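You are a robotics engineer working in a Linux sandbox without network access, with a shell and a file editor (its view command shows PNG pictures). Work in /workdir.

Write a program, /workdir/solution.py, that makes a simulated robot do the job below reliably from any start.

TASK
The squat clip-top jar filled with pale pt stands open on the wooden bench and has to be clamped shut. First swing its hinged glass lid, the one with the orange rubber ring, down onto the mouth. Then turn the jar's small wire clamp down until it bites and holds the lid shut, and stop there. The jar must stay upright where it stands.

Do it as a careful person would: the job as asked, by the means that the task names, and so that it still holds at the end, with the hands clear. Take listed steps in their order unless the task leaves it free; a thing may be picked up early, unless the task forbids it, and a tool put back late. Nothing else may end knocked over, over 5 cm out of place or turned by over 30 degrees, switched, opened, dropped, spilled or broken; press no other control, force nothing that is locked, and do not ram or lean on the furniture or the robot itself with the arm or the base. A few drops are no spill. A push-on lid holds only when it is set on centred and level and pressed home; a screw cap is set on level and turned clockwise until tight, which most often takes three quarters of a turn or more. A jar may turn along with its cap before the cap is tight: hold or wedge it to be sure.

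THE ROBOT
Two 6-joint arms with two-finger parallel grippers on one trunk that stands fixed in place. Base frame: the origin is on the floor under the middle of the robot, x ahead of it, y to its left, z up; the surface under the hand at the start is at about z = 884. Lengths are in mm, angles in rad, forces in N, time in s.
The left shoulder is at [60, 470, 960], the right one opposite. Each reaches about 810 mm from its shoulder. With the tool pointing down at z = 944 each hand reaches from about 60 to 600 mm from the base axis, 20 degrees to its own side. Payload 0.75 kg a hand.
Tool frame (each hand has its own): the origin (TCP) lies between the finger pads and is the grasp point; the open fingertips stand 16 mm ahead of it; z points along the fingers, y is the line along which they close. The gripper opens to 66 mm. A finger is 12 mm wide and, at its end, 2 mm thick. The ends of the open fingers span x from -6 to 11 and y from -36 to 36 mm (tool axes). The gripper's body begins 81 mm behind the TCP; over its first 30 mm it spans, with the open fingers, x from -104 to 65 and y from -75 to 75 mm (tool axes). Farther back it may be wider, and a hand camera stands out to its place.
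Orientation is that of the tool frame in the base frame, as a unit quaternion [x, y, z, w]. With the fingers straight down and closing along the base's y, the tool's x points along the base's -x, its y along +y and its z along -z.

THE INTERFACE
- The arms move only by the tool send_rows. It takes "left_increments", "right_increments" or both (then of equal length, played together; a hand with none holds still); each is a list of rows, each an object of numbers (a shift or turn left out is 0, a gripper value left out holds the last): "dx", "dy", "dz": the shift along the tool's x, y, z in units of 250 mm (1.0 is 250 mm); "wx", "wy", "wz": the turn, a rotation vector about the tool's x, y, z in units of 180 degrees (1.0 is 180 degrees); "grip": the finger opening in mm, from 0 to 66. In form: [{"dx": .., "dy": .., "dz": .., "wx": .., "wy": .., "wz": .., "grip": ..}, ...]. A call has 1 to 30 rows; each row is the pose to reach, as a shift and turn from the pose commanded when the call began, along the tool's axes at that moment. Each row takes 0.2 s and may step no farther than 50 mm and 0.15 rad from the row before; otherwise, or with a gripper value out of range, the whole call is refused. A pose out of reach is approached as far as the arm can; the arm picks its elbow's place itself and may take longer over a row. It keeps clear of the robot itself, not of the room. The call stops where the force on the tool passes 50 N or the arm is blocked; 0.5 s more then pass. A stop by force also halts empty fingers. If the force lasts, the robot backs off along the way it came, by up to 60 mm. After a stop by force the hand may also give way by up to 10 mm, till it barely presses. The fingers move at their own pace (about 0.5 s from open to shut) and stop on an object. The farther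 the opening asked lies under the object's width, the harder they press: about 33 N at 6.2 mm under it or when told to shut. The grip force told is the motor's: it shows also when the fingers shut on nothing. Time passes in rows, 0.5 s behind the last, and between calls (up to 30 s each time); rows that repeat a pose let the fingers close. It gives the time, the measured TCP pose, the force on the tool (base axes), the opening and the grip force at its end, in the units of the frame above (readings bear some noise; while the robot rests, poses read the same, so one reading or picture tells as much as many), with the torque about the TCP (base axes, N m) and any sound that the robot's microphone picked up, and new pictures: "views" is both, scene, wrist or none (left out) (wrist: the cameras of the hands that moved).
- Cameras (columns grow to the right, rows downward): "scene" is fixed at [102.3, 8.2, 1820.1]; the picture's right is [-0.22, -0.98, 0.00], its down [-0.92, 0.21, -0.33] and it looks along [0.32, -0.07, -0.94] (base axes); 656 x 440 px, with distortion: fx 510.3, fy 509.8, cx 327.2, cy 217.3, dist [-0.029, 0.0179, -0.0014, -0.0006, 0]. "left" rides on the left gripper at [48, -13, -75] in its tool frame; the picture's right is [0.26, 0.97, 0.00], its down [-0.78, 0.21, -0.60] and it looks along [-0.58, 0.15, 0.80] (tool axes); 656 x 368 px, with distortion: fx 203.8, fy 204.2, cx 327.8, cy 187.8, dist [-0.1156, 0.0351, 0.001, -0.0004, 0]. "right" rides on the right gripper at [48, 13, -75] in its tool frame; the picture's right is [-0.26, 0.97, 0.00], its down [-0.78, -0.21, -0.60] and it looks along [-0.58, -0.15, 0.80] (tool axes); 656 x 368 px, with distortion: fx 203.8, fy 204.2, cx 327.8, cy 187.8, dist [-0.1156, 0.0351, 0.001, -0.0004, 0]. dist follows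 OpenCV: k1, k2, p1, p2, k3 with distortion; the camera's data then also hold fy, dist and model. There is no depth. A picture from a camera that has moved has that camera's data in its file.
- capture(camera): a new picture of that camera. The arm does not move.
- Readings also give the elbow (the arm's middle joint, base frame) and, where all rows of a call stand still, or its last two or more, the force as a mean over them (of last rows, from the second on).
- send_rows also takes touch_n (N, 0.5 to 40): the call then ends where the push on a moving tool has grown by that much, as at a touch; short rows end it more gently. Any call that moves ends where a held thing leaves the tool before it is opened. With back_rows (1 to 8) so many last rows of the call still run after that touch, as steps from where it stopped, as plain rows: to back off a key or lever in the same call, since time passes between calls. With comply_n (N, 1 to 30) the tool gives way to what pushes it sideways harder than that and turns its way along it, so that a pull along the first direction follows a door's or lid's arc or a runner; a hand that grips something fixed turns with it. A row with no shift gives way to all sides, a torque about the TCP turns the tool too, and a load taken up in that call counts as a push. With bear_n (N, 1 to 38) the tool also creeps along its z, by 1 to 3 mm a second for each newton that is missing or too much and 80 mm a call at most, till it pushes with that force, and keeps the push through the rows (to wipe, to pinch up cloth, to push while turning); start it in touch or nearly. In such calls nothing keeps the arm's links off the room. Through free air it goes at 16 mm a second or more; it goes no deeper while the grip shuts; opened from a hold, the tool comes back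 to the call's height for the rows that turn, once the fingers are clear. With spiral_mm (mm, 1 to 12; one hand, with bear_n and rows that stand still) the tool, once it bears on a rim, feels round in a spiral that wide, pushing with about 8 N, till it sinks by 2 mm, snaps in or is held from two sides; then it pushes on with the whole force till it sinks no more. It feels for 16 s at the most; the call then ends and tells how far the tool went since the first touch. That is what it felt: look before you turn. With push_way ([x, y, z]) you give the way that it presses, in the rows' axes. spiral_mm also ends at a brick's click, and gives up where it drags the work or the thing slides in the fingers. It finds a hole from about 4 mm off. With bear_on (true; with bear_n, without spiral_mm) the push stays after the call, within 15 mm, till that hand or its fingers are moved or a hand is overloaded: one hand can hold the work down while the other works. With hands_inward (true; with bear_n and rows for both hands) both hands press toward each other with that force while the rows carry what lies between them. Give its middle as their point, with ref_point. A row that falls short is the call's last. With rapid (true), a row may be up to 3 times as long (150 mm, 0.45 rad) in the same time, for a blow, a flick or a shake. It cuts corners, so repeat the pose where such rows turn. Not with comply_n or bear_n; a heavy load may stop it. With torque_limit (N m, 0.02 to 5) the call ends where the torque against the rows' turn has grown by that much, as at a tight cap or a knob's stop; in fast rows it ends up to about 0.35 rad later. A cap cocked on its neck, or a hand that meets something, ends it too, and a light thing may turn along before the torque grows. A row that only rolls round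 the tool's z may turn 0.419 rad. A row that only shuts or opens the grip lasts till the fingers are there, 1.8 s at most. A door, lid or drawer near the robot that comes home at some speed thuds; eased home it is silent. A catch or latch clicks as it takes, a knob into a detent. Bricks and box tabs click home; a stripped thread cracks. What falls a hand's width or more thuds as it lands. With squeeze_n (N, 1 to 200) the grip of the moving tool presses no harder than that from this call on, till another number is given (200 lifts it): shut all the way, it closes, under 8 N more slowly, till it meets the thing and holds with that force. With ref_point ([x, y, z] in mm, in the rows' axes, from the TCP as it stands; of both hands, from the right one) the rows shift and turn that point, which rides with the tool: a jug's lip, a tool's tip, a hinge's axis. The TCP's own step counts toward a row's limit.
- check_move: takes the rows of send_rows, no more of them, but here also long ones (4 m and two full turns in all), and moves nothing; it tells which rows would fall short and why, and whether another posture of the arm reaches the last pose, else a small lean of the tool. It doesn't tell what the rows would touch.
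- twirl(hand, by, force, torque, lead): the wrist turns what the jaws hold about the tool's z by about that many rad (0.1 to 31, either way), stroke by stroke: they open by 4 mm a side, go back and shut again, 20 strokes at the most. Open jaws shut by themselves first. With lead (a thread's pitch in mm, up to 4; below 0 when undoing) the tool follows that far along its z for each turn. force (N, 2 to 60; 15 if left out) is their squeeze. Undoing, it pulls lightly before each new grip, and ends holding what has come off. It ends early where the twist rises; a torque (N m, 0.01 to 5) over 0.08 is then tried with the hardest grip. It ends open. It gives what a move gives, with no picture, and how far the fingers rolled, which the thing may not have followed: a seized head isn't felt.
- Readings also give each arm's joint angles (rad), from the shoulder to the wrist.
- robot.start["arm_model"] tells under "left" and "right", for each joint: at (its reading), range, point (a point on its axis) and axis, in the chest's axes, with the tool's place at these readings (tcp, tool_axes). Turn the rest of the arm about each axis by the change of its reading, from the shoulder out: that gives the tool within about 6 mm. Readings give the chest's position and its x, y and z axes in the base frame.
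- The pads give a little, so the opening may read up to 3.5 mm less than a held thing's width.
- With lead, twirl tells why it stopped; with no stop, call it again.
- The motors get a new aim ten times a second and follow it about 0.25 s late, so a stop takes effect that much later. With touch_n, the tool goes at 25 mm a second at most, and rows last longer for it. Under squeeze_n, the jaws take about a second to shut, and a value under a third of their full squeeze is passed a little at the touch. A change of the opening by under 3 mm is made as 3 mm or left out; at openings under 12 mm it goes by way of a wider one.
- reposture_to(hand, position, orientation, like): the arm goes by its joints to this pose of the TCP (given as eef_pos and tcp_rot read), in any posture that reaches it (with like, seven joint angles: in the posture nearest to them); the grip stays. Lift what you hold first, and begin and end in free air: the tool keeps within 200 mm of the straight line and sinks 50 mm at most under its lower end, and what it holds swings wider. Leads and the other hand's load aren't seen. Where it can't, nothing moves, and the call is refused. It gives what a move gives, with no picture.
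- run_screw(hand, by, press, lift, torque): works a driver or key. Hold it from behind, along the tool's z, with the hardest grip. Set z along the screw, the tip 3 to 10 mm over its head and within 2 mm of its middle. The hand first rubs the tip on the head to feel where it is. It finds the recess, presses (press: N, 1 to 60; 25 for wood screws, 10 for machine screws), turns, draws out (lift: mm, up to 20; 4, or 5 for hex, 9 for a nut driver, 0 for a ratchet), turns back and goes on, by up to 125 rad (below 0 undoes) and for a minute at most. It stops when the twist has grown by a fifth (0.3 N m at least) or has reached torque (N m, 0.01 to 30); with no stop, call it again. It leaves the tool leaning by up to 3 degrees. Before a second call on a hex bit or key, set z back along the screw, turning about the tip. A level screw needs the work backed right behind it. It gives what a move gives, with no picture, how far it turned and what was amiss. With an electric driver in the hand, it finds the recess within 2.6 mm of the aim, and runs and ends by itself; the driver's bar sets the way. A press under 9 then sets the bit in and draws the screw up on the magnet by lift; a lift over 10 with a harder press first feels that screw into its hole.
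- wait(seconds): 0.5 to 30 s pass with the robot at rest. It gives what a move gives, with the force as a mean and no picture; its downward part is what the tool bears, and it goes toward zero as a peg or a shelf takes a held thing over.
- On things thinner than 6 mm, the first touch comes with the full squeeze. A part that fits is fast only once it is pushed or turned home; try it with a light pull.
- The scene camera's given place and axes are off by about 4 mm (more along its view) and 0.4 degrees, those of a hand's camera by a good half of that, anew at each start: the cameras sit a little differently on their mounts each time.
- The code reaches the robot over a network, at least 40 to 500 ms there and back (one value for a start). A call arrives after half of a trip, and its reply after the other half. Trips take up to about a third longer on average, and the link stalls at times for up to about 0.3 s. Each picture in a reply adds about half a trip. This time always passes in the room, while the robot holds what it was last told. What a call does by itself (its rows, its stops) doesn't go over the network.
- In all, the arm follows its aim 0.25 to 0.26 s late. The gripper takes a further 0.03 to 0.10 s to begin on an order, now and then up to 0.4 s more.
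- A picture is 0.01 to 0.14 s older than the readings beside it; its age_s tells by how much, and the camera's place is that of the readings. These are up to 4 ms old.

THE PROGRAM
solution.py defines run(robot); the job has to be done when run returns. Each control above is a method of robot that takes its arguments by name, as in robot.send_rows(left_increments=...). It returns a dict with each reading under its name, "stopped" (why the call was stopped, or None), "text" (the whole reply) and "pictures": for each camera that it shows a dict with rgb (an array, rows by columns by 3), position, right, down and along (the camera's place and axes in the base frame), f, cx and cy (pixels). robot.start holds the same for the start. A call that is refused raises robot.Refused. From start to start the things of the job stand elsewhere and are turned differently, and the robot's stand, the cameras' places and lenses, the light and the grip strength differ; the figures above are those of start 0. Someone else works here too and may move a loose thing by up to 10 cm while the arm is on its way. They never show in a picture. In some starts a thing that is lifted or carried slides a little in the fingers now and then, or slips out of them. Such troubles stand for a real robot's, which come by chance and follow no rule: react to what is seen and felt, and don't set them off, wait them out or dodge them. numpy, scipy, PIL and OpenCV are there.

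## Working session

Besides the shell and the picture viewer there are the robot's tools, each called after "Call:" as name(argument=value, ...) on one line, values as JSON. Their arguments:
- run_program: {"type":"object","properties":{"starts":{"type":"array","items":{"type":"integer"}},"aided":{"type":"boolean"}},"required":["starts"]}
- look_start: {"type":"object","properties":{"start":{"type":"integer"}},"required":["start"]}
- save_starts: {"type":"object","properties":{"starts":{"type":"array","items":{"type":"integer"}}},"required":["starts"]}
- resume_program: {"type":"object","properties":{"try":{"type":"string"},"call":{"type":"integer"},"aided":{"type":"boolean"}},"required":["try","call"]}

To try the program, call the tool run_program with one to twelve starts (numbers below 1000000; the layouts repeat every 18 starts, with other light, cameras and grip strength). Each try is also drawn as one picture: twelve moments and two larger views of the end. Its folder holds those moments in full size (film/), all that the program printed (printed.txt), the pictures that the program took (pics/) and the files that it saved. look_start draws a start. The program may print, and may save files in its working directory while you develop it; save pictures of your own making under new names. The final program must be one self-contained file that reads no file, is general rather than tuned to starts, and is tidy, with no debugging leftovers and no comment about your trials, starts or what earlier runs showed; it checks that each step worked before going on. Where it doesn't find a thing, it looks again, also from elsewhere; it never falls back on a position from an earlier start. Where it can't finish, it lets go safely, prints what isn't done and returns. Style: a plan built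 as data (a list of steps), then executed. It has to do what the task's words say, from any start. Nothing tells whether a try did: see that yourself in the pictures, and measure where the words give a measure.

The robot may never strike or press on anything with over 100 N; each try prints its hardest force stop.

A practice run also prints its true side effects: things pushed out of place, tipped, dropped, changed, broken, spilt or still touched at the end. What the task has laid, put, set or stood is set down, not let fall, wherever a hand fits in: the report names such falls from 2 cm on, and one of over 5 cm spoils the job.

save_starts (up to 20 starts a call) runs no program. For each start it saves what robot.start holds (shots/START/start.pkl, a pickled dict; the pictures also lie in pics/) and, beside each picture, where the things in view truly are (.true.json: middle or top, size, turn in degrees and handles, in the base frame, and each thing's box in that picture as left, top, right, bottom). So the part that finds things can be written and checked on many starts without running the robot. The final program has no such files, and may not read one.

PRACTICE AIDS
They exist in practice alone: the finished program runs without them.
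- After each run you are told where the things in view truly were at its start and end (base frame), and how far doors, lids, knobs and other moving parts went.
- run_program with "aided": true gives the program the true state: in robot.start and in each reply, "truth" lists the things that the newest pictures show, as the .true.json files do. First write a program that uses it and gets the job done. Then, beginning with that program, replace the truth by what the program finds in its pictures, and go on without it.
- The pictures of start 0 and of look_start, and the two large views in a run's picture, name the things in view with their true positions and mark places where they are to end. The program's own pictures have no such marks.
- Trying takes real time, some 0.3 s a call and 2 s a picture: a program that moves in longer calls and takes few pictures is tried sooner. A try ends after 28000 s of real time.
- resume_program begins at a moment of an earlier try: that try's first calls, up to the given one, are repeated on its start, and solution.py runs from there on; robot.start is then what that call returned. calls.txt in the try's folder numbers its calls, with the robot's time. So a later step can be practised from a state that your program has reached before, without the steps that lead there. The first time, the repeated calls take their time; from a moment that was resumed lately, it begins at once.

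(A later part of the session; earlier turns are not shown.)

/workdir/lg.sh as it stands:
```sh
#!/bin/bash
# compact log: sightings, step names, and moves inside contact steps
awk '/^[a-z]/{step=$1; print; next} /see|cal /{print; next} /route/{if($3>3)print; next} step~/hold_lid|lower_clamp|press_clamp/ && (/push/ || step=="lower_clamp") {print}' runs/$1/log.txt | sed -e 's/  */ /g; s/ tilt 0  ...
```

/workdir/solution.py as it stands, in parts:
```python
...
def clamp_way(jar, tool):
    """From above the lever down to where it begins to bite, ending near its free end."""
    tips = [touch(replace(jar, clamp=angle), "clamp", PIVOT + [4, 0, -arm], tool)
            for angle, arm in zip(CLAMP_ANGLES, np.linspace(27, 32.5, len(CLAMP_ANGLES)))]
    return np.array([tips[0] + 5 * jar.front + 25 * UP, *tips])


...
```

Call:
run_program(starts=[19,18,25,27,28,29,30,31,32,33,34,35], aided=true)

```text
start 19: the program ran to its end; ended at 144 s after 65 calls; force stops 0; side effects: none; picture: runs/028_start19/film.png
truly, at the start (base frame, mm): clip jar lid middle [429.0, -6.0, 995.0], turned to 125.0 degrees (shut 0.0, open 125.0); clip jar clamp middle [569.0, -69.0, 940.0], turned to 80.0 degrees (shut 0.0, open 80.0); tomato middle [415.0, -315.0, 898.0], turned -121.0 degrees; pork pate clip jar middle [506.0, -40.0, 913.0], turned 66.0 degrees; juice bottle middle [568.0, 600.0, 983.0], turned -157.0 degrees; tomato middle [480.0, -292.0, 899.0], turned -91.0 degrees; tomato middle [428.0, -388.0, 898.0], turned 10.0 degrees; crown cap middle [565.0, 346.0, 878.0], turned -173.0 degrees; tomato middle [493.0, -360.0, 899.0], turned 176.0 degrees; crown capper ram middle [715.0, 466.0, 1200.0], slid to -0.0 (shut 0.0, open 42.0); crown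 cap middle [569.0, 309.0, 878.0], turned -173.0 degrees; tomato middle [545.0, -314.0, 900.0], turned 17.0 degrees; crown cap dish middle [585.0, 330.0, 880.0], turned -173.0 degrees; crown cap middle [601.0, 350.0, 878.0], turned -173.0 degrees; crown cap middle [606.0, 313.0, 878.0], turned -173.0 degrees; tomato middle [422.0, -458.0, 900.0], turned -169.0 degrees
truly, at the end (base frame, mm): clip jar lid middle [504.0, -39.0, 964.0], turned to -0.0 degrees (shut 0.0, open 125.0); clip jar clamp middle [551.0, -60.0, 922.0], turned to -0.0 degrees (shut 0.0, open 80.0); tomato middle [415.0, -315.0, 898.0], turned -121.0 degrees; tomato middle [428.0, -388.0, 898.0], turned 10.0 degrees; tomato middle [422.0, -458.0, 900.0], turned -169.0 degrees; tomato middle [480.0, -292.0, 899.0], turned -91.0 degrees; tomato middle [493.0, -360.0, 899.0], turned 176.0 degrees; tomato middle [484.0, -428.0, 900.0], turned -51.0 degrees; tomato tray middle [488.0, -427.0, 896.0], turned -83.0 degrees; tomato middle [488.0, -497.0, 899.0], turned 122.0 degrees; tomato middle [545.0, -314.0, 900.0], turned 17.0 degrees; tomato middle [467.0, -563.0, 899.0], turned 122.0 degrees; tomato middle [557.0, -413.0, 900.0], turned 58.0 degrees; tomato middle [556.0, -486.0, 901.0], turned -167.0 degrees; crown cap middle [565.0, 346.0, 878.0], turned -173.0 degrees; crown cap middle [569.0, 309.0, 878.0], turned -173.0 degrees
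truly, parts that move: clip jar lid turns from 0 (shut) to 125 (open) degrees: 125 at the start, -0 to 125 on the way, -0 at the end; clip jar clamp turns from 0 (shut) to 80 (open) degrees: 80 at the start, -0 to 80 on the way, -0 at the end; crown capper ram slides from 0 (shut) to 42 (open) mm: -0 at the start, -0 to -0 on the way, -0 at the end; cherry stoner plunger slides from 0 (shut) to 58 (open) mm: -0 at the start, -0 to -0 on the way, -0 at the end; walnut cracker lever turns from 0 (shut) to 77 (open) degrees: -0 at the start, -0 to -0 on the way, -0 at the end; tomato mill crank turns from 0 (shut) to 360 (open) degrees: -0 at the start, -0 to -0 on the way, -0 at the end
Done: the lid is shut and the clamp has clicked home.

start 18: the program ran to its end; ended at 131 s after 62 calls; force stops 0; side effects: none; picture: runs/028_start18/film.png
truly, at the start (base frame, mm): clip jar lid middle [465.0, -146.0, 1008.0], turned to 125.0 degrees (shut 0.0, open 125.0); clip jar clamp middle [375.0, -22.0, 953.0], turned to 80.0 degrees (shut 0.0, open 80.0); tomato middle [357.0, -619.0, 912.0], turned 117.0 degrees; tomato middle [322.0, -511.0, 912.0], turned -174.0 degrees; juice bottle middle [555.0, 531.0, 996.0], turned -162.0 degrees; tomato middle [384.0, -555.0, 912.0], turned 117.0 degrees; wiping cloth middle [399.0, -755.0, 886.0], its own corners [[481.0, -652.0, 884.0], [303.0, -658.0, 884.0], [305.0, -857.0, 884.0], [503.0, -848.0, 884.0]], 97% lying open; tomato middle [465.0, -618.0, 912.0], turned 163.0 degrees; tomato middle [386.0, -486.0, 913.0], turned -56.0 degrees; tomato middle [453.0, -550.0, 913.0], turned -171.0 degrees; tomato middle [333.0, -442.0, 911.0], turned 5.0 degrees; tomato tray middle [390.0, -485.0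, 909.0], turned -88.0 degrees; tomato middle [460.0, -477.0, 912.0], turned 54.0 degrees; crown capper ram middle [690.0, 386.0, 1213.0], slid to -0.0 (shut 0.0, open 42.0); tomato middle [401.0, -419.0, 911.0], turned 172.0 degrees; tomato middle [326.0, -367.0, 911.0], turned -126.0 degrees
truly, at the end (base frame, mm): clip jar lid middle [416.0, -77.0, 977.0], turned to -0.0 degrees (shut 0.0, open 125.0); clip jar clamp middle [386.0, -36.0, 935.0], turned to -0.0 degrees (shut 0.0, open 80.0); tomato middle [326.0, -367.0, 911.0], turned -126.0 degrees; tomato middle [333.0, -442.0, 911.0], turned 5.0 degrees; tomato middle [393.0, -350.0, 912.0], turned -96.0 degrees; tomato middle [401.0, -419.0, 911.0], turned 172.0 degrees; tomato middle [322.0, -511.0, 912.0], turned -174.0 degrees; tomato middle [386.0, -486.0, 913.0], turned -56.0 degrees; tomato middle [456.0, -378.0, 912.0], turned 12.0 degrees; tomato tray middle [390.0, -485.0, 909.0], turned -88.0 degrees; tomato middle [460.0, -477.0, 912.0], turned 54.0 degrees; tomato middle [384.0, -555.0, 912.0], turned 117.0 degrees; tomato middle [453.0, -550.0, 913.0], turned -171.0 degrees; crown cap middle [530.0, 279.0, 891.0], turned -178.0 degrees; tomato middle [357.0, -619.0, 912.0], turned 117.0 degrees; pork pate clip jar middle [416.0, -77.0, 926.0], turned -144.0 degrees
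truly, parts that move: clip jar lid turns from 0 (shut) to 125 (open) degrees: 125 at the start, -0 to 125 on the way, -0 at the end; clip jar clamp turns from 0 (shut) to 80 (open) degrees: 80 at the start, -0 to 80 on the way, -0 at the end; crown capper ram slides from 0 (shut) to 42 (open) mm: -0 at the start, -0 to -0 on the way, -0 at the end; cherry stoner plunger slides from 0 (shut) to 58 (open) mm: -0 at the start, -0 to -0 on the way, -0 at the end; walnut cracker lever turns from 0 (shut) to 77 (open) degrees: -0 at the start, -0 to -0 on the way, -0 at the end; tomato mill crank turns from 0 (shut) to 360 (open) degrees: -0 at the start, -0 to -0 on the way, -0 at the end
Done: the lid is shut and the clamp has clicked home.

start 25: the program ran to its end; ended at 134 s after 66 calls; force stops 0; side effects: none; picture: runs/028_start25/film.png
truly, at the start (base frame, mm): clip jar lid middle [383.0, 66.0, 1009.0], turned to 125.0 degrees (shut 0.0, open 125.0); clip jar clamp middle [508.0, -23.0, 954.0], turned to 80.0 degrees (shut 0.0, open 80.0); pork pate clip jar middle [451.0, 17.0, 927.0], turned 54.0 degrees; crown cap middle [610.0, 152.0, 892.0], turned -178.0 degrees; crown cap middle [611.0, 115.0, 892.0], turned -178.0 degrees
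truly, at the end (base frame, mm): clip jar lid middle [451.0, 14.0, 978.0], turned to -0.0 degrees (shut 0.0, open 125.0); clip jar clamp middle [492.0, -18.0, 936.0], turned to -0.0 degrees (shut 0.0, open 80.0); tomato middle [409.0, -495.0, 912.0], turned -125.0 degrees; tomato middle [476.0, -477.0, 913.0], turned -96.0 degrees; tomato middle [416.0, -569.0, 912.0], turned 5.0 degrees; tomato middle [483.0, -546.0, 912.0], turned 172.0 degrees; tomato middle [539.0, -505.0, 913.0], turned 13.0 degrees; tomato middle [405.0, -638.0, 913.0], turned -174.0 degrees; juice bottle middle [633.0, 405.0, 997.0], turned -162.0 degrees; tomato middle [469.0, -613.0, 914.0], turned -55.0 degrees; tomato tray middle [473.0, -612.0, 910.0], turned -88.0 degrees
truly, parts that move: clip jar lid turns from 0 (shut) to 125 (open) degrees: 125 at the start, -0 to 125 on the way, -0 at the end; clip jar clamp turns from 0 (shut) to 80 (open) degrees: 80 at the start, -0 to 80 on the way, -0 at the end; crown capper ram slides from 0 (shut) to 42 (open) mm: -0 at the start, -0 to -0 on the way, -0 at the end; cherry stoner plunger slides from 0 (shut) to 58 (open) mm: -0 at the start, -0 to -0 on the way, -0 at the end; crown capper lever turns from 0 (shut) to 85 (open) degrees: -0 at the start, -0 to -0 on the way, -0 at the end; walnut cracker lever turns from 0 (shut) to 77 (open) degrees: -0 at the start, -0 to -0 on the way, -0 at the end
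Done: the lid is shut and the clamp has clicked home.

start 27: the program ran to its end; ended at 147 s after 67 calls; force stops 0; side effects: none; picture: runs/028_start27/film.png
truly, at the start (base frame, mm): clip jar lid middle [300.0, 65.0, 1005.0], turned to 125.0 degrees (shut 0.0, open 125.0); clip jar clamp middle [443.0, 121.0, 950.0], turned to 80.0 degrees (shut 0.0, open 80.0); tomato middle [409.0, -486.0, 908.0], turned 9.0 degrees; tomato middle [396.0, -413.0, 908.0], turned -121.0 degrees; pork pate clip jar middle [378.0, 96.0, 923.0], turned 111.0 degrees; tomato middle [403.0, -557.0, 910.0], turned -170.0 degrees; tomato middle [465.0, -527.0, 910.0], turned -51.0 degrees; tomato middle [475.0, -459.0, 909.0], turned 176.0 degrees; tomato middle [462.0, -391.0, 909.0], turned -92.0 degrees; tomato tray middle [469.0, -526.0, 906.0], turned -84.0 degrees; tomato middle [468.0, -596.0, 909.0], turned 121.0 degrees; tomato middle [527.0, -414.0, 910.0], turned 17.0 degrees; tomato middle [538.0, -512.0, 910.0], turned 58.0 degrees; tomato middle [447.0, -661.0, 909.0], turned 121.0 degrees; tomato middle [537.0, -585.0, 911.0], turned -167.0 degrees; crown cap middle [556.0, 210.0, 888.0], turned -174.0 degrees
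truly, at the end (base frame, mm): clip jar lid middle [379.0, 96.0, 974.0], turned to -0.0 degrees (shut 0.0, open 125.0); clip jar clamp middle [427.0, 115.0, 932.0], turned to -0.0 degrees (shut 0.0, open 80.0); tomato middle [396.0, -413.0, 908.0], turned -121.0 degrees; tomato middle [462.0, -391.0, 909.0], turned -92.0 degrees; tomato middle [409.0, -486.0, 908.0], turned 9.0 degrees; tomato middle [475.0, -459.0, 909.0], turned 176.0 degrees; tomato middle [403.0, -557.0, 910.0], turned -170.0 degrees; tomato middle [527.0, -414.0, 910.0], turned 17.0 degrees; pork pate clip jar middle [379.0, 96.0, 923.0], turned 111.0 degrees; tomato middle [465.0, -527.0, 910.0], turned -51.0 degrees; juice bottle middle [557.0, 500.0, 993.0], turned -158.0 degrees; tomato tray middle [469.0, -526.0, 906.0], turned -84.0 degrees; tomato middle [538.0, -512.0, 910.0], turned 58.0 degrees; crown cap middle [552.0, 246.0, 888.0], turned -174.0 degrees; tomato middle [468.0, -596.0, 909.0], turned 121.0 degrees; crown cap middle [556.0, 210.0, 888.0], turned -174.0 degrees
truly, parts that move: clip jar lid turns from 0 (shut) to 125 (open) degrees: 125 at the start, -0 to 125 on the way, -0 at the end; clip jar clamp turns from 0 (shut) to 80 (open) degrees: 80 at the start, -0 to 80 on the way, -0 at the end; crown capper ram slides from 0 (shut) to 42 (open) mm: -0 at the start, -0 to -0 on the way, -0 at the end; cherry stoner plunger slides from 0 (shut) to 58 (open) mm: -0 at the start, -0 to -0 on the way, -0 at the end
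Done: the lid is shut and the clamp has clicked home.

start 28: the program ran to its end; ended at 143 s after 65 calls; force stops 0; side effects: none; picture: runs/028_start28/film.png
truly, at the start (base frame, mm): clip jar lid middle [339.0, 66.0, 1011.0], turned to 125.0 degrees (shut 0.0, open 125.0); clip jar clamp middle [461.0, -27.0, 956.0], turned to 80.0 degrees (shut 0.0, open 80.0); pork pate clip jar middle [406.0, 15.0, 930.0], turned 52.0 degrees; tomato middle [349.0, -292.0, 914.0], turned -125.0 degrees; tomato middle [416.0, -274.0, 916.0], turned -95.0 degrees; tomato middle [358.0, -366.0, 915.0], turned 6.0 degrees; tomato middle [425.0, -342.0, 915.0], turned 173.0 degrees; tomato middle [480.0, -301.0, 916.0], turned 13.0 degrees; tomato middle [348.0, -436.0, 916.0], turned -173.0 degrees; tomato middle [412.0, -410.0, 916.0], turned -55.0 degrees; tomato tray middle [415.0, -409.0, 913.0], turned -87.0 degrees; kernel bowl middle [588.0, -170.0, 910.0], turned -177.0 degrees; tomato middle [485.0, -399.0, 916.0], turned 55.0 degrees; crown cap middle [545.0, 320.0, 894.0], turned -177.0 degrees; tomato middle [411.0, -479.0, 916.0], turned 118.0 degrees
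truly, at the end (base frame, mm): clip jar lid middle [406.0, 14.0, 981.0], turned to -0.0 degrees (shut 0.0, open 125.0); clip jar clamp middle [447.0, -18.0, 939.0], turned to -0.0 degrees (shut 0.0, open 80.0); tomato middle [358.0, -366.0, 915.0], turned 6.0 degrees; tomato middle [349.0, -292.0, 914.0], turned -125.0 degrees; tomato middle [348.0, -436.0, 916.0], turned -173.0 degrees; tomato middle [412.0, -410.0, 916.0], turned -55.0 degrees; tomato middle [425.0, -342.0, 915.0], turned 173.0 degrees; tomato middle [416.0, -274.0, 916.0], turned -95.0 degrees; tomato tray middle [415.0, -409.0, 913.0], turned -87.0 degrees; tomato middle [411.0, -479.0, 916.0], turned 118.0 degrees; tomato middle [480.0, -301.0, 916.0], turned 13.0 degrees; tomato middle [485.0, -399.0, 916.0], turned 55.0 degrees; tomato middle [385.0, -543.0, 915.0], turned 118.0 degrees; tomato middle [479.0, -472.0, 917.0], turned -170.0 degrees; crown cap middle [543.0, 357.0, 894.0], turned -177.0 degrees; crown cap middle [545.0, 320.0, 894.0], turned -177.0 degrees
truly, parts that move: clip jar lid turns from 0 (shut) to 125 (open) degrees: 125 at the start, -0 to 125 on the way, -0 at the end; clip jar clamp turns from 0 (shut) to 80 (open) degrees: 80 at the start, -0 to 80 on the way, -0 at the end; cherry stoner plunger slides from 0 (shut) to 58 (open) mm: -0 at the start, -0 to -0 on the way, -0 at the end; tomato mill crank turns from 0 (shut) to 360 (open) degrees: -0 at the start, -0 to -0 on the way, -0 at the end
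Done: the lid is shut and the clamp has clicked home.

start 29: the program ran to its end; ended at 113 s after 63 calls; force stops 1, the hardest at 50 N; side effects: none; picture: runs/028_start29/film.png
truly, at the start (base frame, mm): clip jar lid middle [497.0, -52.0, 1012.0], turned to 125.0 degrees (shut 0.0, open 125.0); clip jar clamp middle [370.0, 35.0, 957.0], turned to 80.0 degrees (shut 0.0, open 80.0); pork pate clip jar middle [427.0, -4.0, 931.0], turned -124.0 degrees; tomato middle [448.0, -262.0, 915.0], turned -127.0 degrees; tomato middle [515.0, -246.0, 917.0], turned -97.0 degrees; tomato middle [454.0, -336.0, 916.0], turned 4.0 degrees; tomato middle [521.0, -315.0, 916.0], turned 171.0 degrees; tomato middle [441.0, -406.0, 917.0], turned -175.0 degrees; tomato middle [578.0, -275.0, 917.0], turned 11.0 degrees; tomato middle [506.0, -382.0, 917.0], turned -57.0 degrees; tomato tray middle [510.0, -381.0, 914.0], turned -89.0 degrees
truly, at the end (base frame, mm): clip jar lid middle [433.0, -2.0, 982.0], turned to -0.0 degrees (shut 0.0, open 125.0); clip jar clamp middle [390.0, 26.0, 940.0], turned to 0.0 degrees (shut 0.0, open 80.0); tomato middle [441.0, -406.0, 917.0], turned -175.0 degrees; tomato middle [454.0, -336.0, 916.0], turned 4.0 degrees; tomato middle [448.0, -262.0, 915.0], turned -127.0 degrees; tomato middle [506.0, -382.0, 917.0], turned -57.0 degrees; tomato middle [521.0, -315.0, 916.0], turned 171.0 degrees; tomato middle [502.0, -451.0, 917.0], turned 116.0 degrees; tomato tray middle [510.0, -381.0, 914.0], turned -89.0 degrees; tomato middle [475.0, -514.0, 916.0], turned 116.0 degrees; tomato middle [515.0, -246.0, 917.0], turned -97.0 degrees; tomato middle [579.0, -374.0, 917.0], turned 53.0 degrees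; tomato middle [571.0, -447.0, 918.0], turned -172.0 degrees; tomato middle [582.0, -515.0, 916.0], turned 162.0 degrees
truly, parts that move: clip jar lid turns from 0 (shut) to 125 (open) degrees: 125 at the start, -0 to 125 on the way, -0 at the end; clip jar clamp turns from 0 (shut) to 80 (open) degrees: 80 at the start, 0 to 80 on the way, 0 at the end; tomato mill crank turns from 0 (shut) to 360 (open) degrees: -0 at the start, -0 to -0 on the way, -0 at the end; walnut cracker lever turns from 0 (shut) to 77 (open) degrees: -0 at the start, -0 to -0 on the way, -0 at the end
Letting go, could not press the clamp until it bites: an arm was held up (stopped in row 4 (right hand): the force on the tool passed its limit at 50 N (the readings are from after the stop); the commanded pose is now the measured one).
Done: the lid is shut and the clamp has clicked home.

start 30: the program ran to its end; ended at 188 s after 77 calls; force stops 0; side effects: none; picture: runs/028_start30/film.png
truly, at the start (base frame, mm): clip jar lid middle [325.0, -166.0, 1010.0], turned to 125.0 degrees (shut 0.0, open 125.0); clip jar clamp middle [478.0, -153.0, 955.0], turned to 80.0 degrees (shut 0.0, open 80.0); pork pate clip jar middle [409.0, -159.0, 928.0], turned 95.0 degrees; tomato middle [306.0, -450.0, 913.0], turned -132.0 degrees; tomato middle [375.0, -440.0, 914.0], turned -102.0 degrees; tomato middle [435.0, -475.0, 914.0], turned 6.0 degrees; tomato middle [375.0, -509.0, 913.0], turned 165.0 degrees; tomato middle [305.0, -524.0, 913.0], turned -1.0 degrees; kernel bowl middle [559.0, -359.0, 908.0], turned 176.0 degrees; tomato middle [353.0, -575.0, 914.0], turned -62.0 degrees; juice bottle middle [634.0, 417.0, 998.0], turned -169.0 degrees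; tomato tray middle [357.0, -574.0, 911.0], turned -94.0 degrees; tomato middle [286.0, -592.0, 914.0], turned 179.0 degrees; tomato middle [427.0, -573.0, 914.0], turned 47.0 degrees; tomato middle [343.0, -643.0, 914.0], turned 110.0 degrees; tomato middle [412.0, -645.0, 915.0], turned -178.0 degrees
truly, at the end (base frame, mm): clip jar lid middle [402.0, -161.0, 979.0], turned to -0.0 degrees (shut 0.0, open 125.0); clip jar clamp middle [453.0, -155.0, 937.0], turned to -0.0 degrees (shut 0.0, open 80.0); tomato middle [306.0, -450.0, 913.0], turned -132.0 degrees; tomato middle [375.0, -440.0, 914.0], turned -102.0 degrees; tomato middle [305.0, -524.0, 913.0], turned -1.0 degrees; tomato middle [375.0, -509.0, 913.0], turned 165.0 degrees; tomato middle [435.0, -475.0, 914.0], turned 6.0 degrees; pork pate clip jar middle [402.0, -161.0, 928.0], turned 97.0 degrees; tomato middle [353.0, -575.0, 914.0], turned -62.0 degrees; tomato middle [286.0, -592.0, 914.0], turned 179.0 degrees; tomato tray middle [357.0, -574.0, 911.0], turned -94.0 degrees; tomato middle [427.0, -573.0, 914.0], turned 47.0 degrees; kernel bowl middle [559.0, -359.0, 908.0], turned 176.0 degrees; tomato middle [343.0, -643.0, 914.0], turned 110.0 degrees; tomato middle [412.0, -645.0, 915.0], turned -178.0 degrees; tomato middle [309.0, -703.0, 914.0], turned 110.0 degrees
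truly, parts that move: clip jar lid turns from 0 (shut) to 125 (open) degrees: 125 at the start, -0 to 125 on the way, -0 at the end; clip jar clamp turns from 0 (shut) to 80 (open) degrees: 80 at the start, -0 to 80 on the way, -0 at the end; walnut cracker lever turns from 0 (shut) to 77 (open) degrees: -0 at the start, -0 to -0 on the way, -0 at the end; cherry stoner plunger slides from 0 (shut) to 58 (open) mm: -0 at the start, -0 to -0 on the way, -0 at the end; tomato mill crank turns from 0 (shut) to 360 (open) degrees: -0 at the start, -0 to -0 on the way, -0 at the end
Letting go, could not press the clamp until it bites: its check failed.
Done: the lid is shut and the clamp has clicked home.

start 31: the program ran to its end; ended at 130 s after 63 calls; force stops 0; side effects: none; picture: runs/028_start31/film.png
truly, at the start (base frame, mm): clip jar lid middle [490.0, 50.0, 1002.0], turned to 125.0 degrees (shut 0.0, open 125.0); clip jar clamp middle [483.0, -103.0, 947.0], turned to 80.0 degrees (shut 0.0, open 80.0); pork pate clip jar middle [486.0, -34.0, 921.0], turned -3.0 degrees
truly, at the end (base frame, mm): clip jar lid middle [487.0, -34.0, 972.0], turned to -0.0 degrees (shut 0.0, open 125.0); clip jar clamp middle [484.0, -86.0, 930.0], turned to -0.0 degrees (shut 0.0, open 80.0); tomato middle [468.0, -545.0, 905.0], turned -131.0 degrees; tomato middle [537.0, -534.0, 907.0], turned -102.0 degrees; tomato middle [468.0, -619.0, 906.0], turned 0.0 degrees; tomato middle [538.0, -603.0, 906.0], turned 166.0 degrees
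truly, parts that move: clip jar lid turns from 0 (shut) to 125 (open) degrees: 125 at the start, -0 to 125 on the way, -0 at the end; clip jar clamp turns from 0 (shut) to 80 (open) degrees: 80 at the start, 0 to 80 on the way, -0 at the end; cherry stoner plunger slides from 0 (shut) to 58 (open) mm: -0 at the start, -0 to -0 on the way, -0 at the end
Done: the lid is shut and the clamp has clicked home.

start 32: the program ran to its end; ended at 134 s after 66 calls; force stops 0; side effects: none; picture: runs/028_start32/film.png
truly, at the start (base frame, mm): clip jar lid middle [520.0, 119.0, 1008.0], turned to 125.0 degrees (shut 0.0, open 125.0); clip jar clamp middle [380.0, 57.0, 952.0], turned to 80.0 degrees (shut 0.0, open 80.0); tomato middle [368.0, -483.0, 912.0], turned -171.0 degrees; tomato middle [376.0, -413.0, 911.0], turned 8.0 degrees; tomato middle [431.0, -455.0, 912.0], turned -53.0 degrees; tomato middle [433.0, -524.0, 912.0], turned 120.0 degrees; tomato middle [365.0, -340.0, 911.0], turned -123.0 degrees; tomato middle [410.0, -589.0, 912.0], turned 120.0 degrees; tomato tray middle [435.0, -454.0, 909.0], turned -85.0 degrees; tomato middle [442.0, -387.0, 911.0], turned 175.0 degrees; tomato middle [430.0, -319.0, 912.0], turned -93.0 degrees; tomato middle [501.0, -515.0, 913.0], turned -168.0 degrees; tomato middle [504.0, -441.0, 912.0], turned 57.0 degrees; pork pate clip jar middle [444.0, 85.0, 926.0], turned -66.0 degrees; tomato middle [495.0, -343.0, 912.0], turned 16.0 degrees; tomato middle [517.0, -582.0, 912.0], turned 166.0 degrees
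truly, at the end (base frame, mm): clip jar lid middle [447.0, 85.0, 977.0], turned to -0.0 degrees (shut 0.0, open 125.0); clip jar clamp middle [400.0, 63.0, 935.0], turned to -0.0 degrees (shut 0.0, open 80.0); tomato middle [365.0, -340.0, 911.0], turned -123.0 degrees; tomato middle [376.0, -413.0, 911.0], turned 8.0 degrees; tomato middle [430.0, -319.0, 912.0], turned -93.0 degrees; tomato middle [368.0, -483.0, 912.0], turned -171.0 degrees; tomato middle [442.0, -387.0, 911.0], turned 175.0 degrees; tomato middle [431.0, -455.0, 912.0], turned -53.0 degrees; tomato tray middle [435.0, -454.0, 909.0], turned -85.0 degrees; tomato middle [495.0, -343.0, 912.0], turned 16.0 degrees; tomato middle [433.0, -524.0, 912.0], turned 120.0 degrees; tomato middle [504.0, -441.0, 912.0], turned 57.0 degrees; crown cap middle [533.0, 316.0, 890.0], turned -175.0 degrees; crown cap middle [536.0, 280.0, 890.0], turned -175.0 degrees; tomato middle [410.0, -589.0, 912.0], turned 120.0 degrees; tomato middle [501.0, -515.0, 913.0], turned -168.0 degrees
truly, parts that move: clip jar lid turns from 0 (shut) to 125 (open) degrees: 125 at the start, -0 to 125 on the way, -0 at the end; clip jar clamp turns from 0 (shut) to 80 (open) degrees: 80 at the start, 0 to 80 on the way, -0 at the end; cherry stoner plunger slides from 0 (shut) to 58 (open) mm: -0 at the start, -0 to -0 on the way, -0 at the end; crown capper ram slides from 0 (shut) to 42 (open) mm: -0 at the start, -0 to -0 on the way, -0 at the end; walnut cracker lever turns from 0 (shut) to 77 (open) degrees: -0 at the start, -0 to -0 on the way, -0 at the end
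Done: the lid is shut and the clamp has clicked home.

start 33: the program ran to its end; ended at 130 s after 66 calls; force stops 0; side effects: none; picture: runs/028_start33/film.png
truly, at the start (base frame, mm): clip jar lid middle [523.0, -18.0, 998.0], turned to 125.0 degrees (shut 0.0, open 125.0); clip jar clamp middle [374.0, 20.0, 943.0], turned to 80.0 degrees (shut 0.0, open 80.0); pork pate clip jar middle [442.0, 3.0, 916.0], turned -104.0 degrees; tomato middle [449.0, -168.0, 901.0], turned -122.0 degrees; tomato middle [462.0, -242.0, 901.0], turned 9.0 degrees; tomato middle [515.0, -146.0, 902.0], turned -92.0 degrees; tomato middle [527.0, -214.0, 901.0], turned 176.0 degrees; tomato middle [455.0, -312.0, 902.0], turned -170.0 degrees; tomato middle [518.0, -282.0, 903.0], turned -52.0 degrees; tomato middle [580.0, -169.0, 902.0], turned 17.0 degrees; tomato tray middle [521.0, -281.0, 899.0], turned -84.0 degrees; tomato middle [520.0, -351.0, 902.0], turned 121.0 degrees; tomato middle [590.0, -268.0, 902.0], turned 58.0 degrees
truly, at the end (base frame, mm): clip jar lid middle [444.0, 5.0, 967.0], turned to -0.0 degrees (shut 0.0, open 125.0); clip jar clamp middle [394.0, 18.0, 925.0], turned to -0.0 degrees (shut 0.0, open 80.0); tomato middle [455.0, -312.0, 902.0], turned -170.0 degrees; tomato middle [462.0, -242.0, 901.0], turned 9.0 degrees; tomato middle [498.0, -417.0, 902.0], turned 121.0 degrees; tomato middle [520.0, -351.0, 902.0], turned 121.0 degrees; tomato middle [518.0, -282.0, 903.0], turned -52.0 degrees; tomato middle [449.0, -168.0, 901.0], turned -122.0 degrees; tomato tray middle [521.0, -281.0, 899.0], turned -84.0 degrees; tomato middle [527.0, -214.0, 901.0], turned 176.0 degrees; tomato middle [589.0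, -341.0, 903.0], turned -167.0 degrees; tomato middle [515.0, -146.0, 902.0], turned -92.0 degrees; tomato middle [590.0, -268.0, 902.0], turned 58.0 degrees; tomato middle [605.0, -408.0, 902.0], turned 167.0 degrees; tomato middle [580.0, -169.0, 902.0], turned 17.0 degrees; wiping cloth middle [550.0, -550.0, 876.0], its own corners [[624.0, -441.0, 874.0], [447.0, -460.0, 874.0], [463.0, -658.0, 874.0], [660.0, -635.0, 874.0]], 97% lying open
truly, parts that move: clip jar lid turns from 0 (shut) to 125 (open) degrees: 125 at the start, -0 to 125 on the way, -0 at the end; clip jar clamp turns from 0 (shut) to 80 (open) degrees: 80 at the start, -0 to 80 on the way, -0 at the end; tomato mill crank turns from 0 (shut) to 360 (open) degrees: -0 at the start, -0 to -0 on the way, -0 at the end
Done: the lid is shut and the clamp has clicked home.

start 34: the program ran to its end; ended at 124 s after 65 calls; force stops 0; side effects: none; picture: runs/028_start34/film.png
truly, at the start (base frame, mm): clip jar lid middle [353.0, -113.0, 997.0], turned to 125.0 degrees (shut 0.0, open 125.0); clip jar clamp middle [467.0, -10.0, 941.0], turned to 80.0 degrees (shut 0.0, open 80.0); pork pate clip jar middle [416.0, -57.0, 915.0], turned 132.0 degrees; juice bottle middle [556.0, 510.0, 985.0], turned -161.0 degrees; tomato middle [348.0, -393.0, 900.0], turned -124.0 degrees; tomato middle [415.0, -374.0, 901.0], turned -95.0 degrees; tomato middle [424.0, -443.0, 900.0], turned 173.0 degrees; tomato middle [357.0, -467.0, 900.0], turned 7.0 degrees; kernel bowl middle [586.0, -269.0, 895.0], turned -177.0 degrees; crown capper ram middle [694.0, 368.0, 1202.0], slid to -0.0 (shut 0.0, open 42.0); crown cap middle [537.0, 257.0, 879.0], turned -177.0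 degrees; tomato middle [411.0, -510.0, 901.0], turned -54.0 degrees; tomato tray middle [415.0, -510.0, 898.0], turned -87.0 degrees; tomato middle [348.0, -537.0, 901.0], turned -173.0 degrees; crown cap middle [574.0, 260.0, 879.0], turned -177.0 degrees; crown cap middle [539.0, 220.0, 879.0], turned -177.0 degrees
truly, at the end (base frame, mm): clip jar lid middle [416.0, -56.0, 966.0], turned to -0.0 degrees (shut 0.0, open 125.0); clip jar clamp middle [454.0, -21.0, 924.0], turned to -0.0 degrees (shut 0.0, open 80.0); tomato middle [348.0, -393.0, 900.0], turned -124.0 degrees; tomato middle [415.0, -374.0, 901.0], turned -95.0 degrees; tomato middle [357.0, -467.0, 900.0], turned 7.0 degrees; tomato middle [424.0, -443.0, 900.0], turned 173.0 degrees; tomato middle [348.0, -537.0, 901.0], turned -173.0 degrees; tomato middle [479.0, -401.0, 901.0], turned 14.0 degrees; tomato middle [411.0, -510.0, 901.0], turned -54.0 degrees; tomato tray middle [415.0, -510.0, 898.0], turned -87.0 degrees; tomato middle [485.0, -499.0, 901.0], turned 55.0 degrees; tomato middle [411.0, -579.0, 901.0], turned 118.0 degrees; juice bottle middle [556.0, 510.0, 985.0], turned -161.0 degrees; crown cap middle [537.0, 257.0, 879.0], turned -177.0 degrees; tomato middle [480.0, -572.0, 902.0], turned -170.0 degrees; crown cap middle [539.0, 220.0, 879.0], turned -177.0 degrees
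truly, parts that move: clip jar lid turns from 0 (shut) to 125 (open) degrees: 125 at the start, -0 to 125 on the way, -0 at the end; clip jar clamp turns from 0 (shut) to 80 (open) degrees: 80 at the start, -0 to 80 on the way, -0 at the end; crown capper ram slides from 0 (shut) to 42 (open) mm: -0 at the start, -0 to -0 on the way, -0 at the end; cherry stoner plunger slides from 0 (shut) to 58 (open) mm: -0 at the start, -0 to -0 on the way, -0 at the end; walnut cracker lever turns from 0 (shut) to 77 (open) degrees: -0 at the start, -0 to -0 on the way, -0 at the end
Done: the lid is shut and the clamp has clicked home.

start 35: the program ran to its end; ended at 156 s after 66 calls; force stops 0; side effects: none; picture: runs/028_start35/film.png
truly, at the start (base frame, mm): clip jar lid middle [504.0, -51.0, 1007.0], turned to 125.0 degrees (shut 0.0, open 125.0); clip jar clamp middle [562.0, 91.0, 952.0], turned to 80.0 degrees (shut 0.0, open 80.0); tomato middle [394.0, -442.0, 911.0], turned -175.0 degrees; tomato middle [406.0, -372.0, 910.0], turned 4.0 degrees; tomato middle [428.0, -550.0, 911.0], turned 116.0 degrees; tomato middle [456.0, -487.0, 911.0], turned 116.0 degrees; tomato middle [459.0, -418.0, 911.0], turned -57.0 degrees; tomato tray middle [463.0, -417.0, 908.0], turned -89.0 degrees; tomato middle [400.0, -298.0, 910.0], turned -127.0 degrees; tomato middle [474.0, -351.0, 910.0], turned 171.0 degrees; tomato middle [525.0, -482.0, 912.0], turned -172.0 degrees; tomato middle [532.0, -409.0, 911.0], turned 53.0 degrees; tomato middle [535.0, -551.0, 911.0], turned 162.0 degrees; tomato middle [468.0, -282.0, 911.0], turned -97.0 degrees; tomato middle [531.0, -311.0, 911.0], turned 12.0 degrees; pork pate clip jar middle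 [536.0, 26.0, 925.0], turned 158.0 degrees
truly, at the end (base frame, mm): clip jar lid middle [537.0, 27.0, 976.0], turned to -0.0 degrees (shut 0.0, open 125.0); clip jar clamp middle [557.0, 74.0, 934.0], turned to -0.0 degrees (shut 0.0, open 80.0); tomato middle [406.0, -372.0, 910.0], turned 4.0 degrees; tomato middle [400.0, -298.0, 910.0], turned -127.0 degrees; tomato middle [394.0, -442.0, 911.0], turned -175.0 degrees; tomato middle [459.0, -418.0, 911.0], turned -57.0 degrees; tomato middle [474.0, -351.0, 910.0], turned 171.0 degrees; tomato middle [468.0, -282.0, 911.0], turned -97.0 degrees; tomato tray middle [463.0, -417.0, 908.0], turned -89.0 degrees; tomato middle [456.0, -487.0, 911.0], turned 116.0 degrees; tomato middle [428.0, -550.0, 911.0], turned 116.0 degrees; tomato middle [531.0, -311.0, 911.0], turned 12.0 degrees; tomato middle [532.0, -409.0, 911.0], turned 53.0 degrees; tomato middle [525.0, -482.0, 912.0], turned -172.0 degrees; tomato middle [535.0, -551.0, 911.0], turned 162.0 degrees; crown cap middle [614.0, 345.0, 889.0], turned -179.0 degrees
truly, parts that move: clip jar lid turns from 0 (shut) to 125 (open) degrees: 125 at the start, -0 to 125 on the way, -0 at the end; clip jar clamp turns from 0 (shut) to 80 (open) degrees: 80 at the start, -0 to 80 on the way, -0 at the end; cherry stoner plunger slides from 0 (shut) to 58 (open) mm: -0 at the start, -0 to -0 on the way, -0 at the end; tomato mill crank turns from 0 (shut) to 360 (open) degrees: -0 at the start, -0 to -0 on the way, -0 at the end; walnut cracker lever turns from 0 (shut) to 77 (open) degrees: -0 at the start, -0 to -0 on the way, -0 at the end
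Done: the lid is shut and the clamp has clicked home.
```

```bash
cd /workdir && cp -r src src_v2; python3 sm.py 028; for s in 29 30; do echo == $s; ./lg.sh 028_start$s | awk '/^hold_lid/{n=1} n' | cut -c1-200; done
```

```text
18 swi d0/0° low d1/0° c6.2 click@pre ['-13'] end d1/0° off 11 10 lack 0 | s min 56 l:77,80,80,61,70,69,65 r:82,82,65
19 swi d0/0° low d1/0° c6.7 click@pre ['-25'] end d2/1° off 33 10 lack 0 | s min 56 l:85,81,72 r:82,82,84,62,68,67,60
25 swi d1/0° low d3/0° c6.9 click@pre ['-37'] end d3/-1° off 5 12 lack 0 | s min 50 l:87,87,87,65,74 r:74,82,66,67,63
27 swi d0/0° low d1/0° c6.6 click@pre ['-25'] end d1/0° off 14 21 lack 2 | s min 41 l:75,74,73,55,64,66,60 r:82,73,59
28 swi d0/0° low d2/0° c6.8 click@pre ['-25'] end d1/0° off 11 12 lack 0 | s min 49 l:75,76,75,53,67 r:82,85,68,69,67
29 swi d0/0° low d2/0° c6.7 click@pre ['-25'] |RETRY| end d6/2° off 5 10 lack 0 | s min 23 l:68,71,72,55,69,70,62 r:83,76,62
30 swi d0/0° low d1/0° c6.6 click@pre [] |RETRY| end d7/2° off 11 16 lack 2 | s min 51 l:81,78,78,63,69,58,53 r:81,74,72,72,64
31 swi d0/0° low d0/0° c5.9 click@pre ['-8'] end d1/0° off 16 13 lack 2 | s min 39 l:87,83,65 r:77,82,83,60,66,66,59
32 swi d0/0° low d2/0° c6.1 click@pre ['-37'] end d3/1° off 13 12 lack 1 | s min 66 l:83,63,67 r:68,73,72,55,70,71,64
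33 swi d0/0° low d2/0° c16.9 click@pre ['-37'] end d3/0° off 6 21 lack 0 | s min 41 l:78,78,78,66,70,71,65 r:82,71,69
34 swi d0/0° low d1/0° c6.9 click@pre ['-25'] end d1/0° off 23 13 lack 0 | s min 52 l:64,75,64,65,62 r:81,77,78,54,66
35 swi d1/-1° low d2/-1° c6.9 click@pre ['-25'] end d1/-1° off 19 13 lack 0 | s min 50 l:72,71,64,64,61 r:82,62,62,62,57
== 29
hold_lid
 44 r7 tip[-5,-6,21] miss[0,-3,0] f[2,10,11] push[0,0,-12] | clamp 79.9 jar [427, -3, 931] yaw -124
 45 r4 tip[-4,-7,22] miss[0,-1,0] f[3,19,16] push[0,0,-20] | clamp 79.9 jar [427, -2, 931] yaw -124
lower_clamp
 see scene 0.25 0.17 0.28 0.16 0.51 [431 -5 969] yaw -123 lid -2 clamp 88 1.000 [-0 -0 -1] [-0 0 -0]
 see left 0.62 0.61 0.61 0.46 0.77 [430 -6 970] yaw -124 clamp 79 0.999 [-0 0 -1] [-0.2 0.2 0.1]
 cal left [-0.5 0.1 0.3 0.7 -0.6 4 ] [-0 -0 -2] total [ 2 1 -3]
 48 l4 tip[73,-25,75] miss[-1,1,-1] f[9,-3,-2] | clamp 79.9 jar [427, -2, 931] yaw -124
 49 l5 tip[81,1,12] miss[-1,0,-1] f[-3,1,7] | clamp 79.9 jar [427, -2, 931] yaw -124
 50 l12 tip[77,1,-17] miss[-1,0,1] f[-3,1,7] | clamp 70.9 jar [427, -2, 931] yaw -124
 51 l7 tip[75,0,-37] miss[1,-1,-2] f[0,1,6] | clamp 36.4 jar [427, -2, 931] yaw -124
 52 l6 tip[67,1,-44] miss[0,0,1] f[16,-5,-1] | clamp 17.1 jar [427, -2, 931] yaw -124
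 53 l4 tip[63,2,-48] miss[0,1,0] f[17,-6,-1] | clamp 6.7 jar [427, -2, 931] yaw -124
press_clamp
 54 l5 tip[60,1,-47] miss[-1,1,0] f[22,-7,-2] push[-5,0,0] r5 tip[-6,-8,21] miss[-1,-2,0] f[-8,-21,34] push[2,0,-22] | clamp 6.1 jar [429, -1, 931] yaw -123
 55 l5 tip[60,2,-47] miss[1,2,1] f[26,-6,-1] push[-8,0,0] r5 tip[-5,-8,21] miss[-1,-2,0] f[-3,9,22] push[5,0,-24] | clamp 5.5 jar [429, -1, 931] yaw -123
 56 l5 tip[57,2,-47] miss[0,3,1] f[-10,9,1] push[-13,0,0] r5 tip[-8,-8,21] miss[-3,-1,-1] f[-4,8,24] push[7,0,-26] | clamp 4.9 jar [431, -3, 931] yaw -123
 57 l5 tip[55,1,-47] miss[0,3,2] f[-5,8,0] push[-19,0,0] r5 tip[-9,-9,22] miss[-4,-2,1] f[-11,-9,32] push[11,0,-29] | clamp 4.4 jar [432, -3, 931] yaw -122
 58 l5 tip[56,-1,-49] miss[3,1,0] f[9,-5,-4] push[-25,0,0] r5 tip[-9,-9,22] miss[-4,-3,1] f[3,9,-4] push[15,0,-30] | clamp 0 jar [433, -2, 931] yaw -122 tilt 0 ['heard: click', 'stops so far: 1, the h
find_jar
 see scene 0.56 0.70 0.36 0.60 0.32 [435 -2 969] yaw -89 lid -4 clamp 83 0.999 [0 0 0] [ 0.1 -0.1 -0 ]
 see scene 0.63 0.71 0.34 0.60 0.73 [435 -2 969] yaw -123 lid -5 clamp -1 1.000 [-0 -0 -1] [ 0.1 -0 -0 ]
withdraw
== 30
hold_lid
 46 l7 tip[-2,-6,21] miss[1,0,1] f[1,-5,16] push[0,0,-12] | clamp 79.9 jar [409, -159, 928] yaw 95
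 47 l4 tip[-1,-7,20] miss[0,-1,-1] f[1,-12,25] push[0,0,-20] | clamp 79.9 jar [410, -160, 928] yaw 95
lower_clamp
 see scene 0.51 0.64 0.18 0.34 0.57 [ 416 -160 970] yaw 95 lid -1 clamp 79 0.999 [-0 -0 -0] [ 0.1 -0 -0 ]
 see right 0.64 0.71 0.18 0.63 0.85 [ 411 -166 969] yaw 95 clamp 81 0.999 [ 1 -0 0] [-0.3 0 -0.1]
 cal right [ 1.1 0 -0 -3.1 -0.9 0.4] [ 2 -0 1] total [ 3 0 -7]
 50 r4 tip[45,-57,82] miss[0,-1,-1] f[-19,-2,-7] | clamp 79.9 jar [410, -160, 928] yaw 95
 51 r6 tip[85,1,14] miss[2,-2,0] f[-23,-7,-4] | clamp 79.9 jar [410, -160, 928] yaw 95
 52 r12 tip[79,3,-19] miss[0,1,-3] f[9,2,6] | clamp 56 jar [410, -160, 928] yaw 95
 53 r9 tip[74,5,-35] miss[-1,2,-1] f[26,7,1] | clamp 32.5 jar [410, -160, 928] yaw 95
 54 r7 tip[67,2,-46] miss[0,-1,-2] f[24,6,0] | clamp 15 jar [410, -160, 928] yaw 95
 55 r3 tip[64,2,-46] miss[2,0,2] f[27,7,0] | clamp 6.6 jar [410, -160, 928] yaw 95
press_clamp
 56 l5 tip[0,-7,19] miss[1,-1,-1] f[-1,-14,27] push[2,0,-22] r5 tip[64,2,-46] miss[2,0,3] f[13,3,-3] push[-5,0,0] | clamp 6.4 jar [410, -160, 928] yaw 95
 57 l5 tip[-1,-7,19] miss[1,-1,-1] f[1,-16,28] push[3,0,-24] r5 tip[64,2,-46] miss[2,0,4] f[29,6,4] push[-8,0,0] | clamp 6.2 jar [410, -160, 928] yaw 95
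 58 l5 tip[-1,-7,20] miss[0,-1,-1] f[-5,-2,27] push[6,0,-26] r5 tip[63,2,-46] miss[0,-1,5] f[-7,-5,1] push[-13,0,0] | clamp 5.8 jar [409, -161, 928] yaw 95
 59 l5 tip[-1,-7,20] miss[0,-1,-1] f[-8,4,29] push[9,0,-29] r5 tip[63,2,-46] miss[2,-1,5] f[5,-2,3] push[-19,0,0] | clamp 5.5 jar [409, -161, 928] yaw 95
 60 l5 tip[-1,-8,20] miss[0,-2,0] f[-10,7,29] push[12,0,-30] r5 tip[62,2,-47] miss[1,-2,5] f[-1,-6,4] push[-25,0,0] | clamp 5 jar [409, -161, 928] yaw 95
 61 l5 tip[-2,-8,20] miss[0,-2,-1] f[-13,8,30] push[15,0,-30] r5 tip[61,2,-46] miss[1,-2,6] f[3,-6,5] push[-31,0,0] | clamp 4.8 jar [409, -161, 928] yaw 95
 62 l5 tip[-3,-8,20] miss[-1,-2,-1] f[-15,11,27] push[19,0,-30] r5 tip[59,2,-47] miss[0,-2,7] f[7,-7,5] push[-37,0,0] | clamp 4.3 jar [407, -161, 928] yaw 95
 63 l5 tip[-3,-8,20] miss[-1,-2,-1] f[-17,6,27] push[22,0,-30] r5 tip[53,4,-47] miss[-4,0,7] f[10,-5,8] push[-43,0,0] | clamp 2.7 jar [402, -161, 928] yaw 97
 64 l7 tip[-2,-7,21] miss[0,-1,0] f[-3,7,15] push[0,0,-15] r7 tip[55,5,-53] miss[-2,1,1] f[-8,-2,0] | clamp -0 jar [402, -161, 928] yaw 97 tilt 0 ['heard: click']
find_jar
 see scene 0.58 0.81 0.33 0.43 0.34 [ 405 -175 965] yaw 154 lid -1 clamp 87 0.992 [0 0 1] [-0.1 -0 0 ]
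 see scene 0.60 0.82 0.26 0.48 0.40 [ 406 -170 969] yaw 96 lid -1 clamp -0 0.998 [0 0 1] [-0.1 0 -0 ]
 see left 0.58 0.67 0.26 0.72 0.53 [ 405 -164 974] yaw 26 lid -1 clamp 69 1.000 [ 0 0 -1] [ 0.3 -0.1 -0 ]
 see left 0.53 0.66 0.28 0.70 0.28 [ 406 -164 970] yaw 93 clamp 8 0.999 [ 0 0 -2] [0.6 0.2 0.1]
 see scene 0.58 0.82 0.33 0.44 0.34 [ 404 -177 965] yaw 154 lid -1 clamp 86 0.992 [0 0 1] [-0.1 0 0 ]
 see scene 0.60 0.83 0.25 0.47 0.41 [ 406 -170 969] yaw 96 lid -1 clamp 0 0.998 [0 0 1] [-0.1 0 -0 ]
withdraw
```

```bash
cd /workdir && cat src/[a-g]_*.py dbg.py | sed 's/np.linspace(27, 32.5,/np.linspace(27, 37.5,/' > solution.py; grep -c "27, 37.5" solution.py
```

```text
1
```

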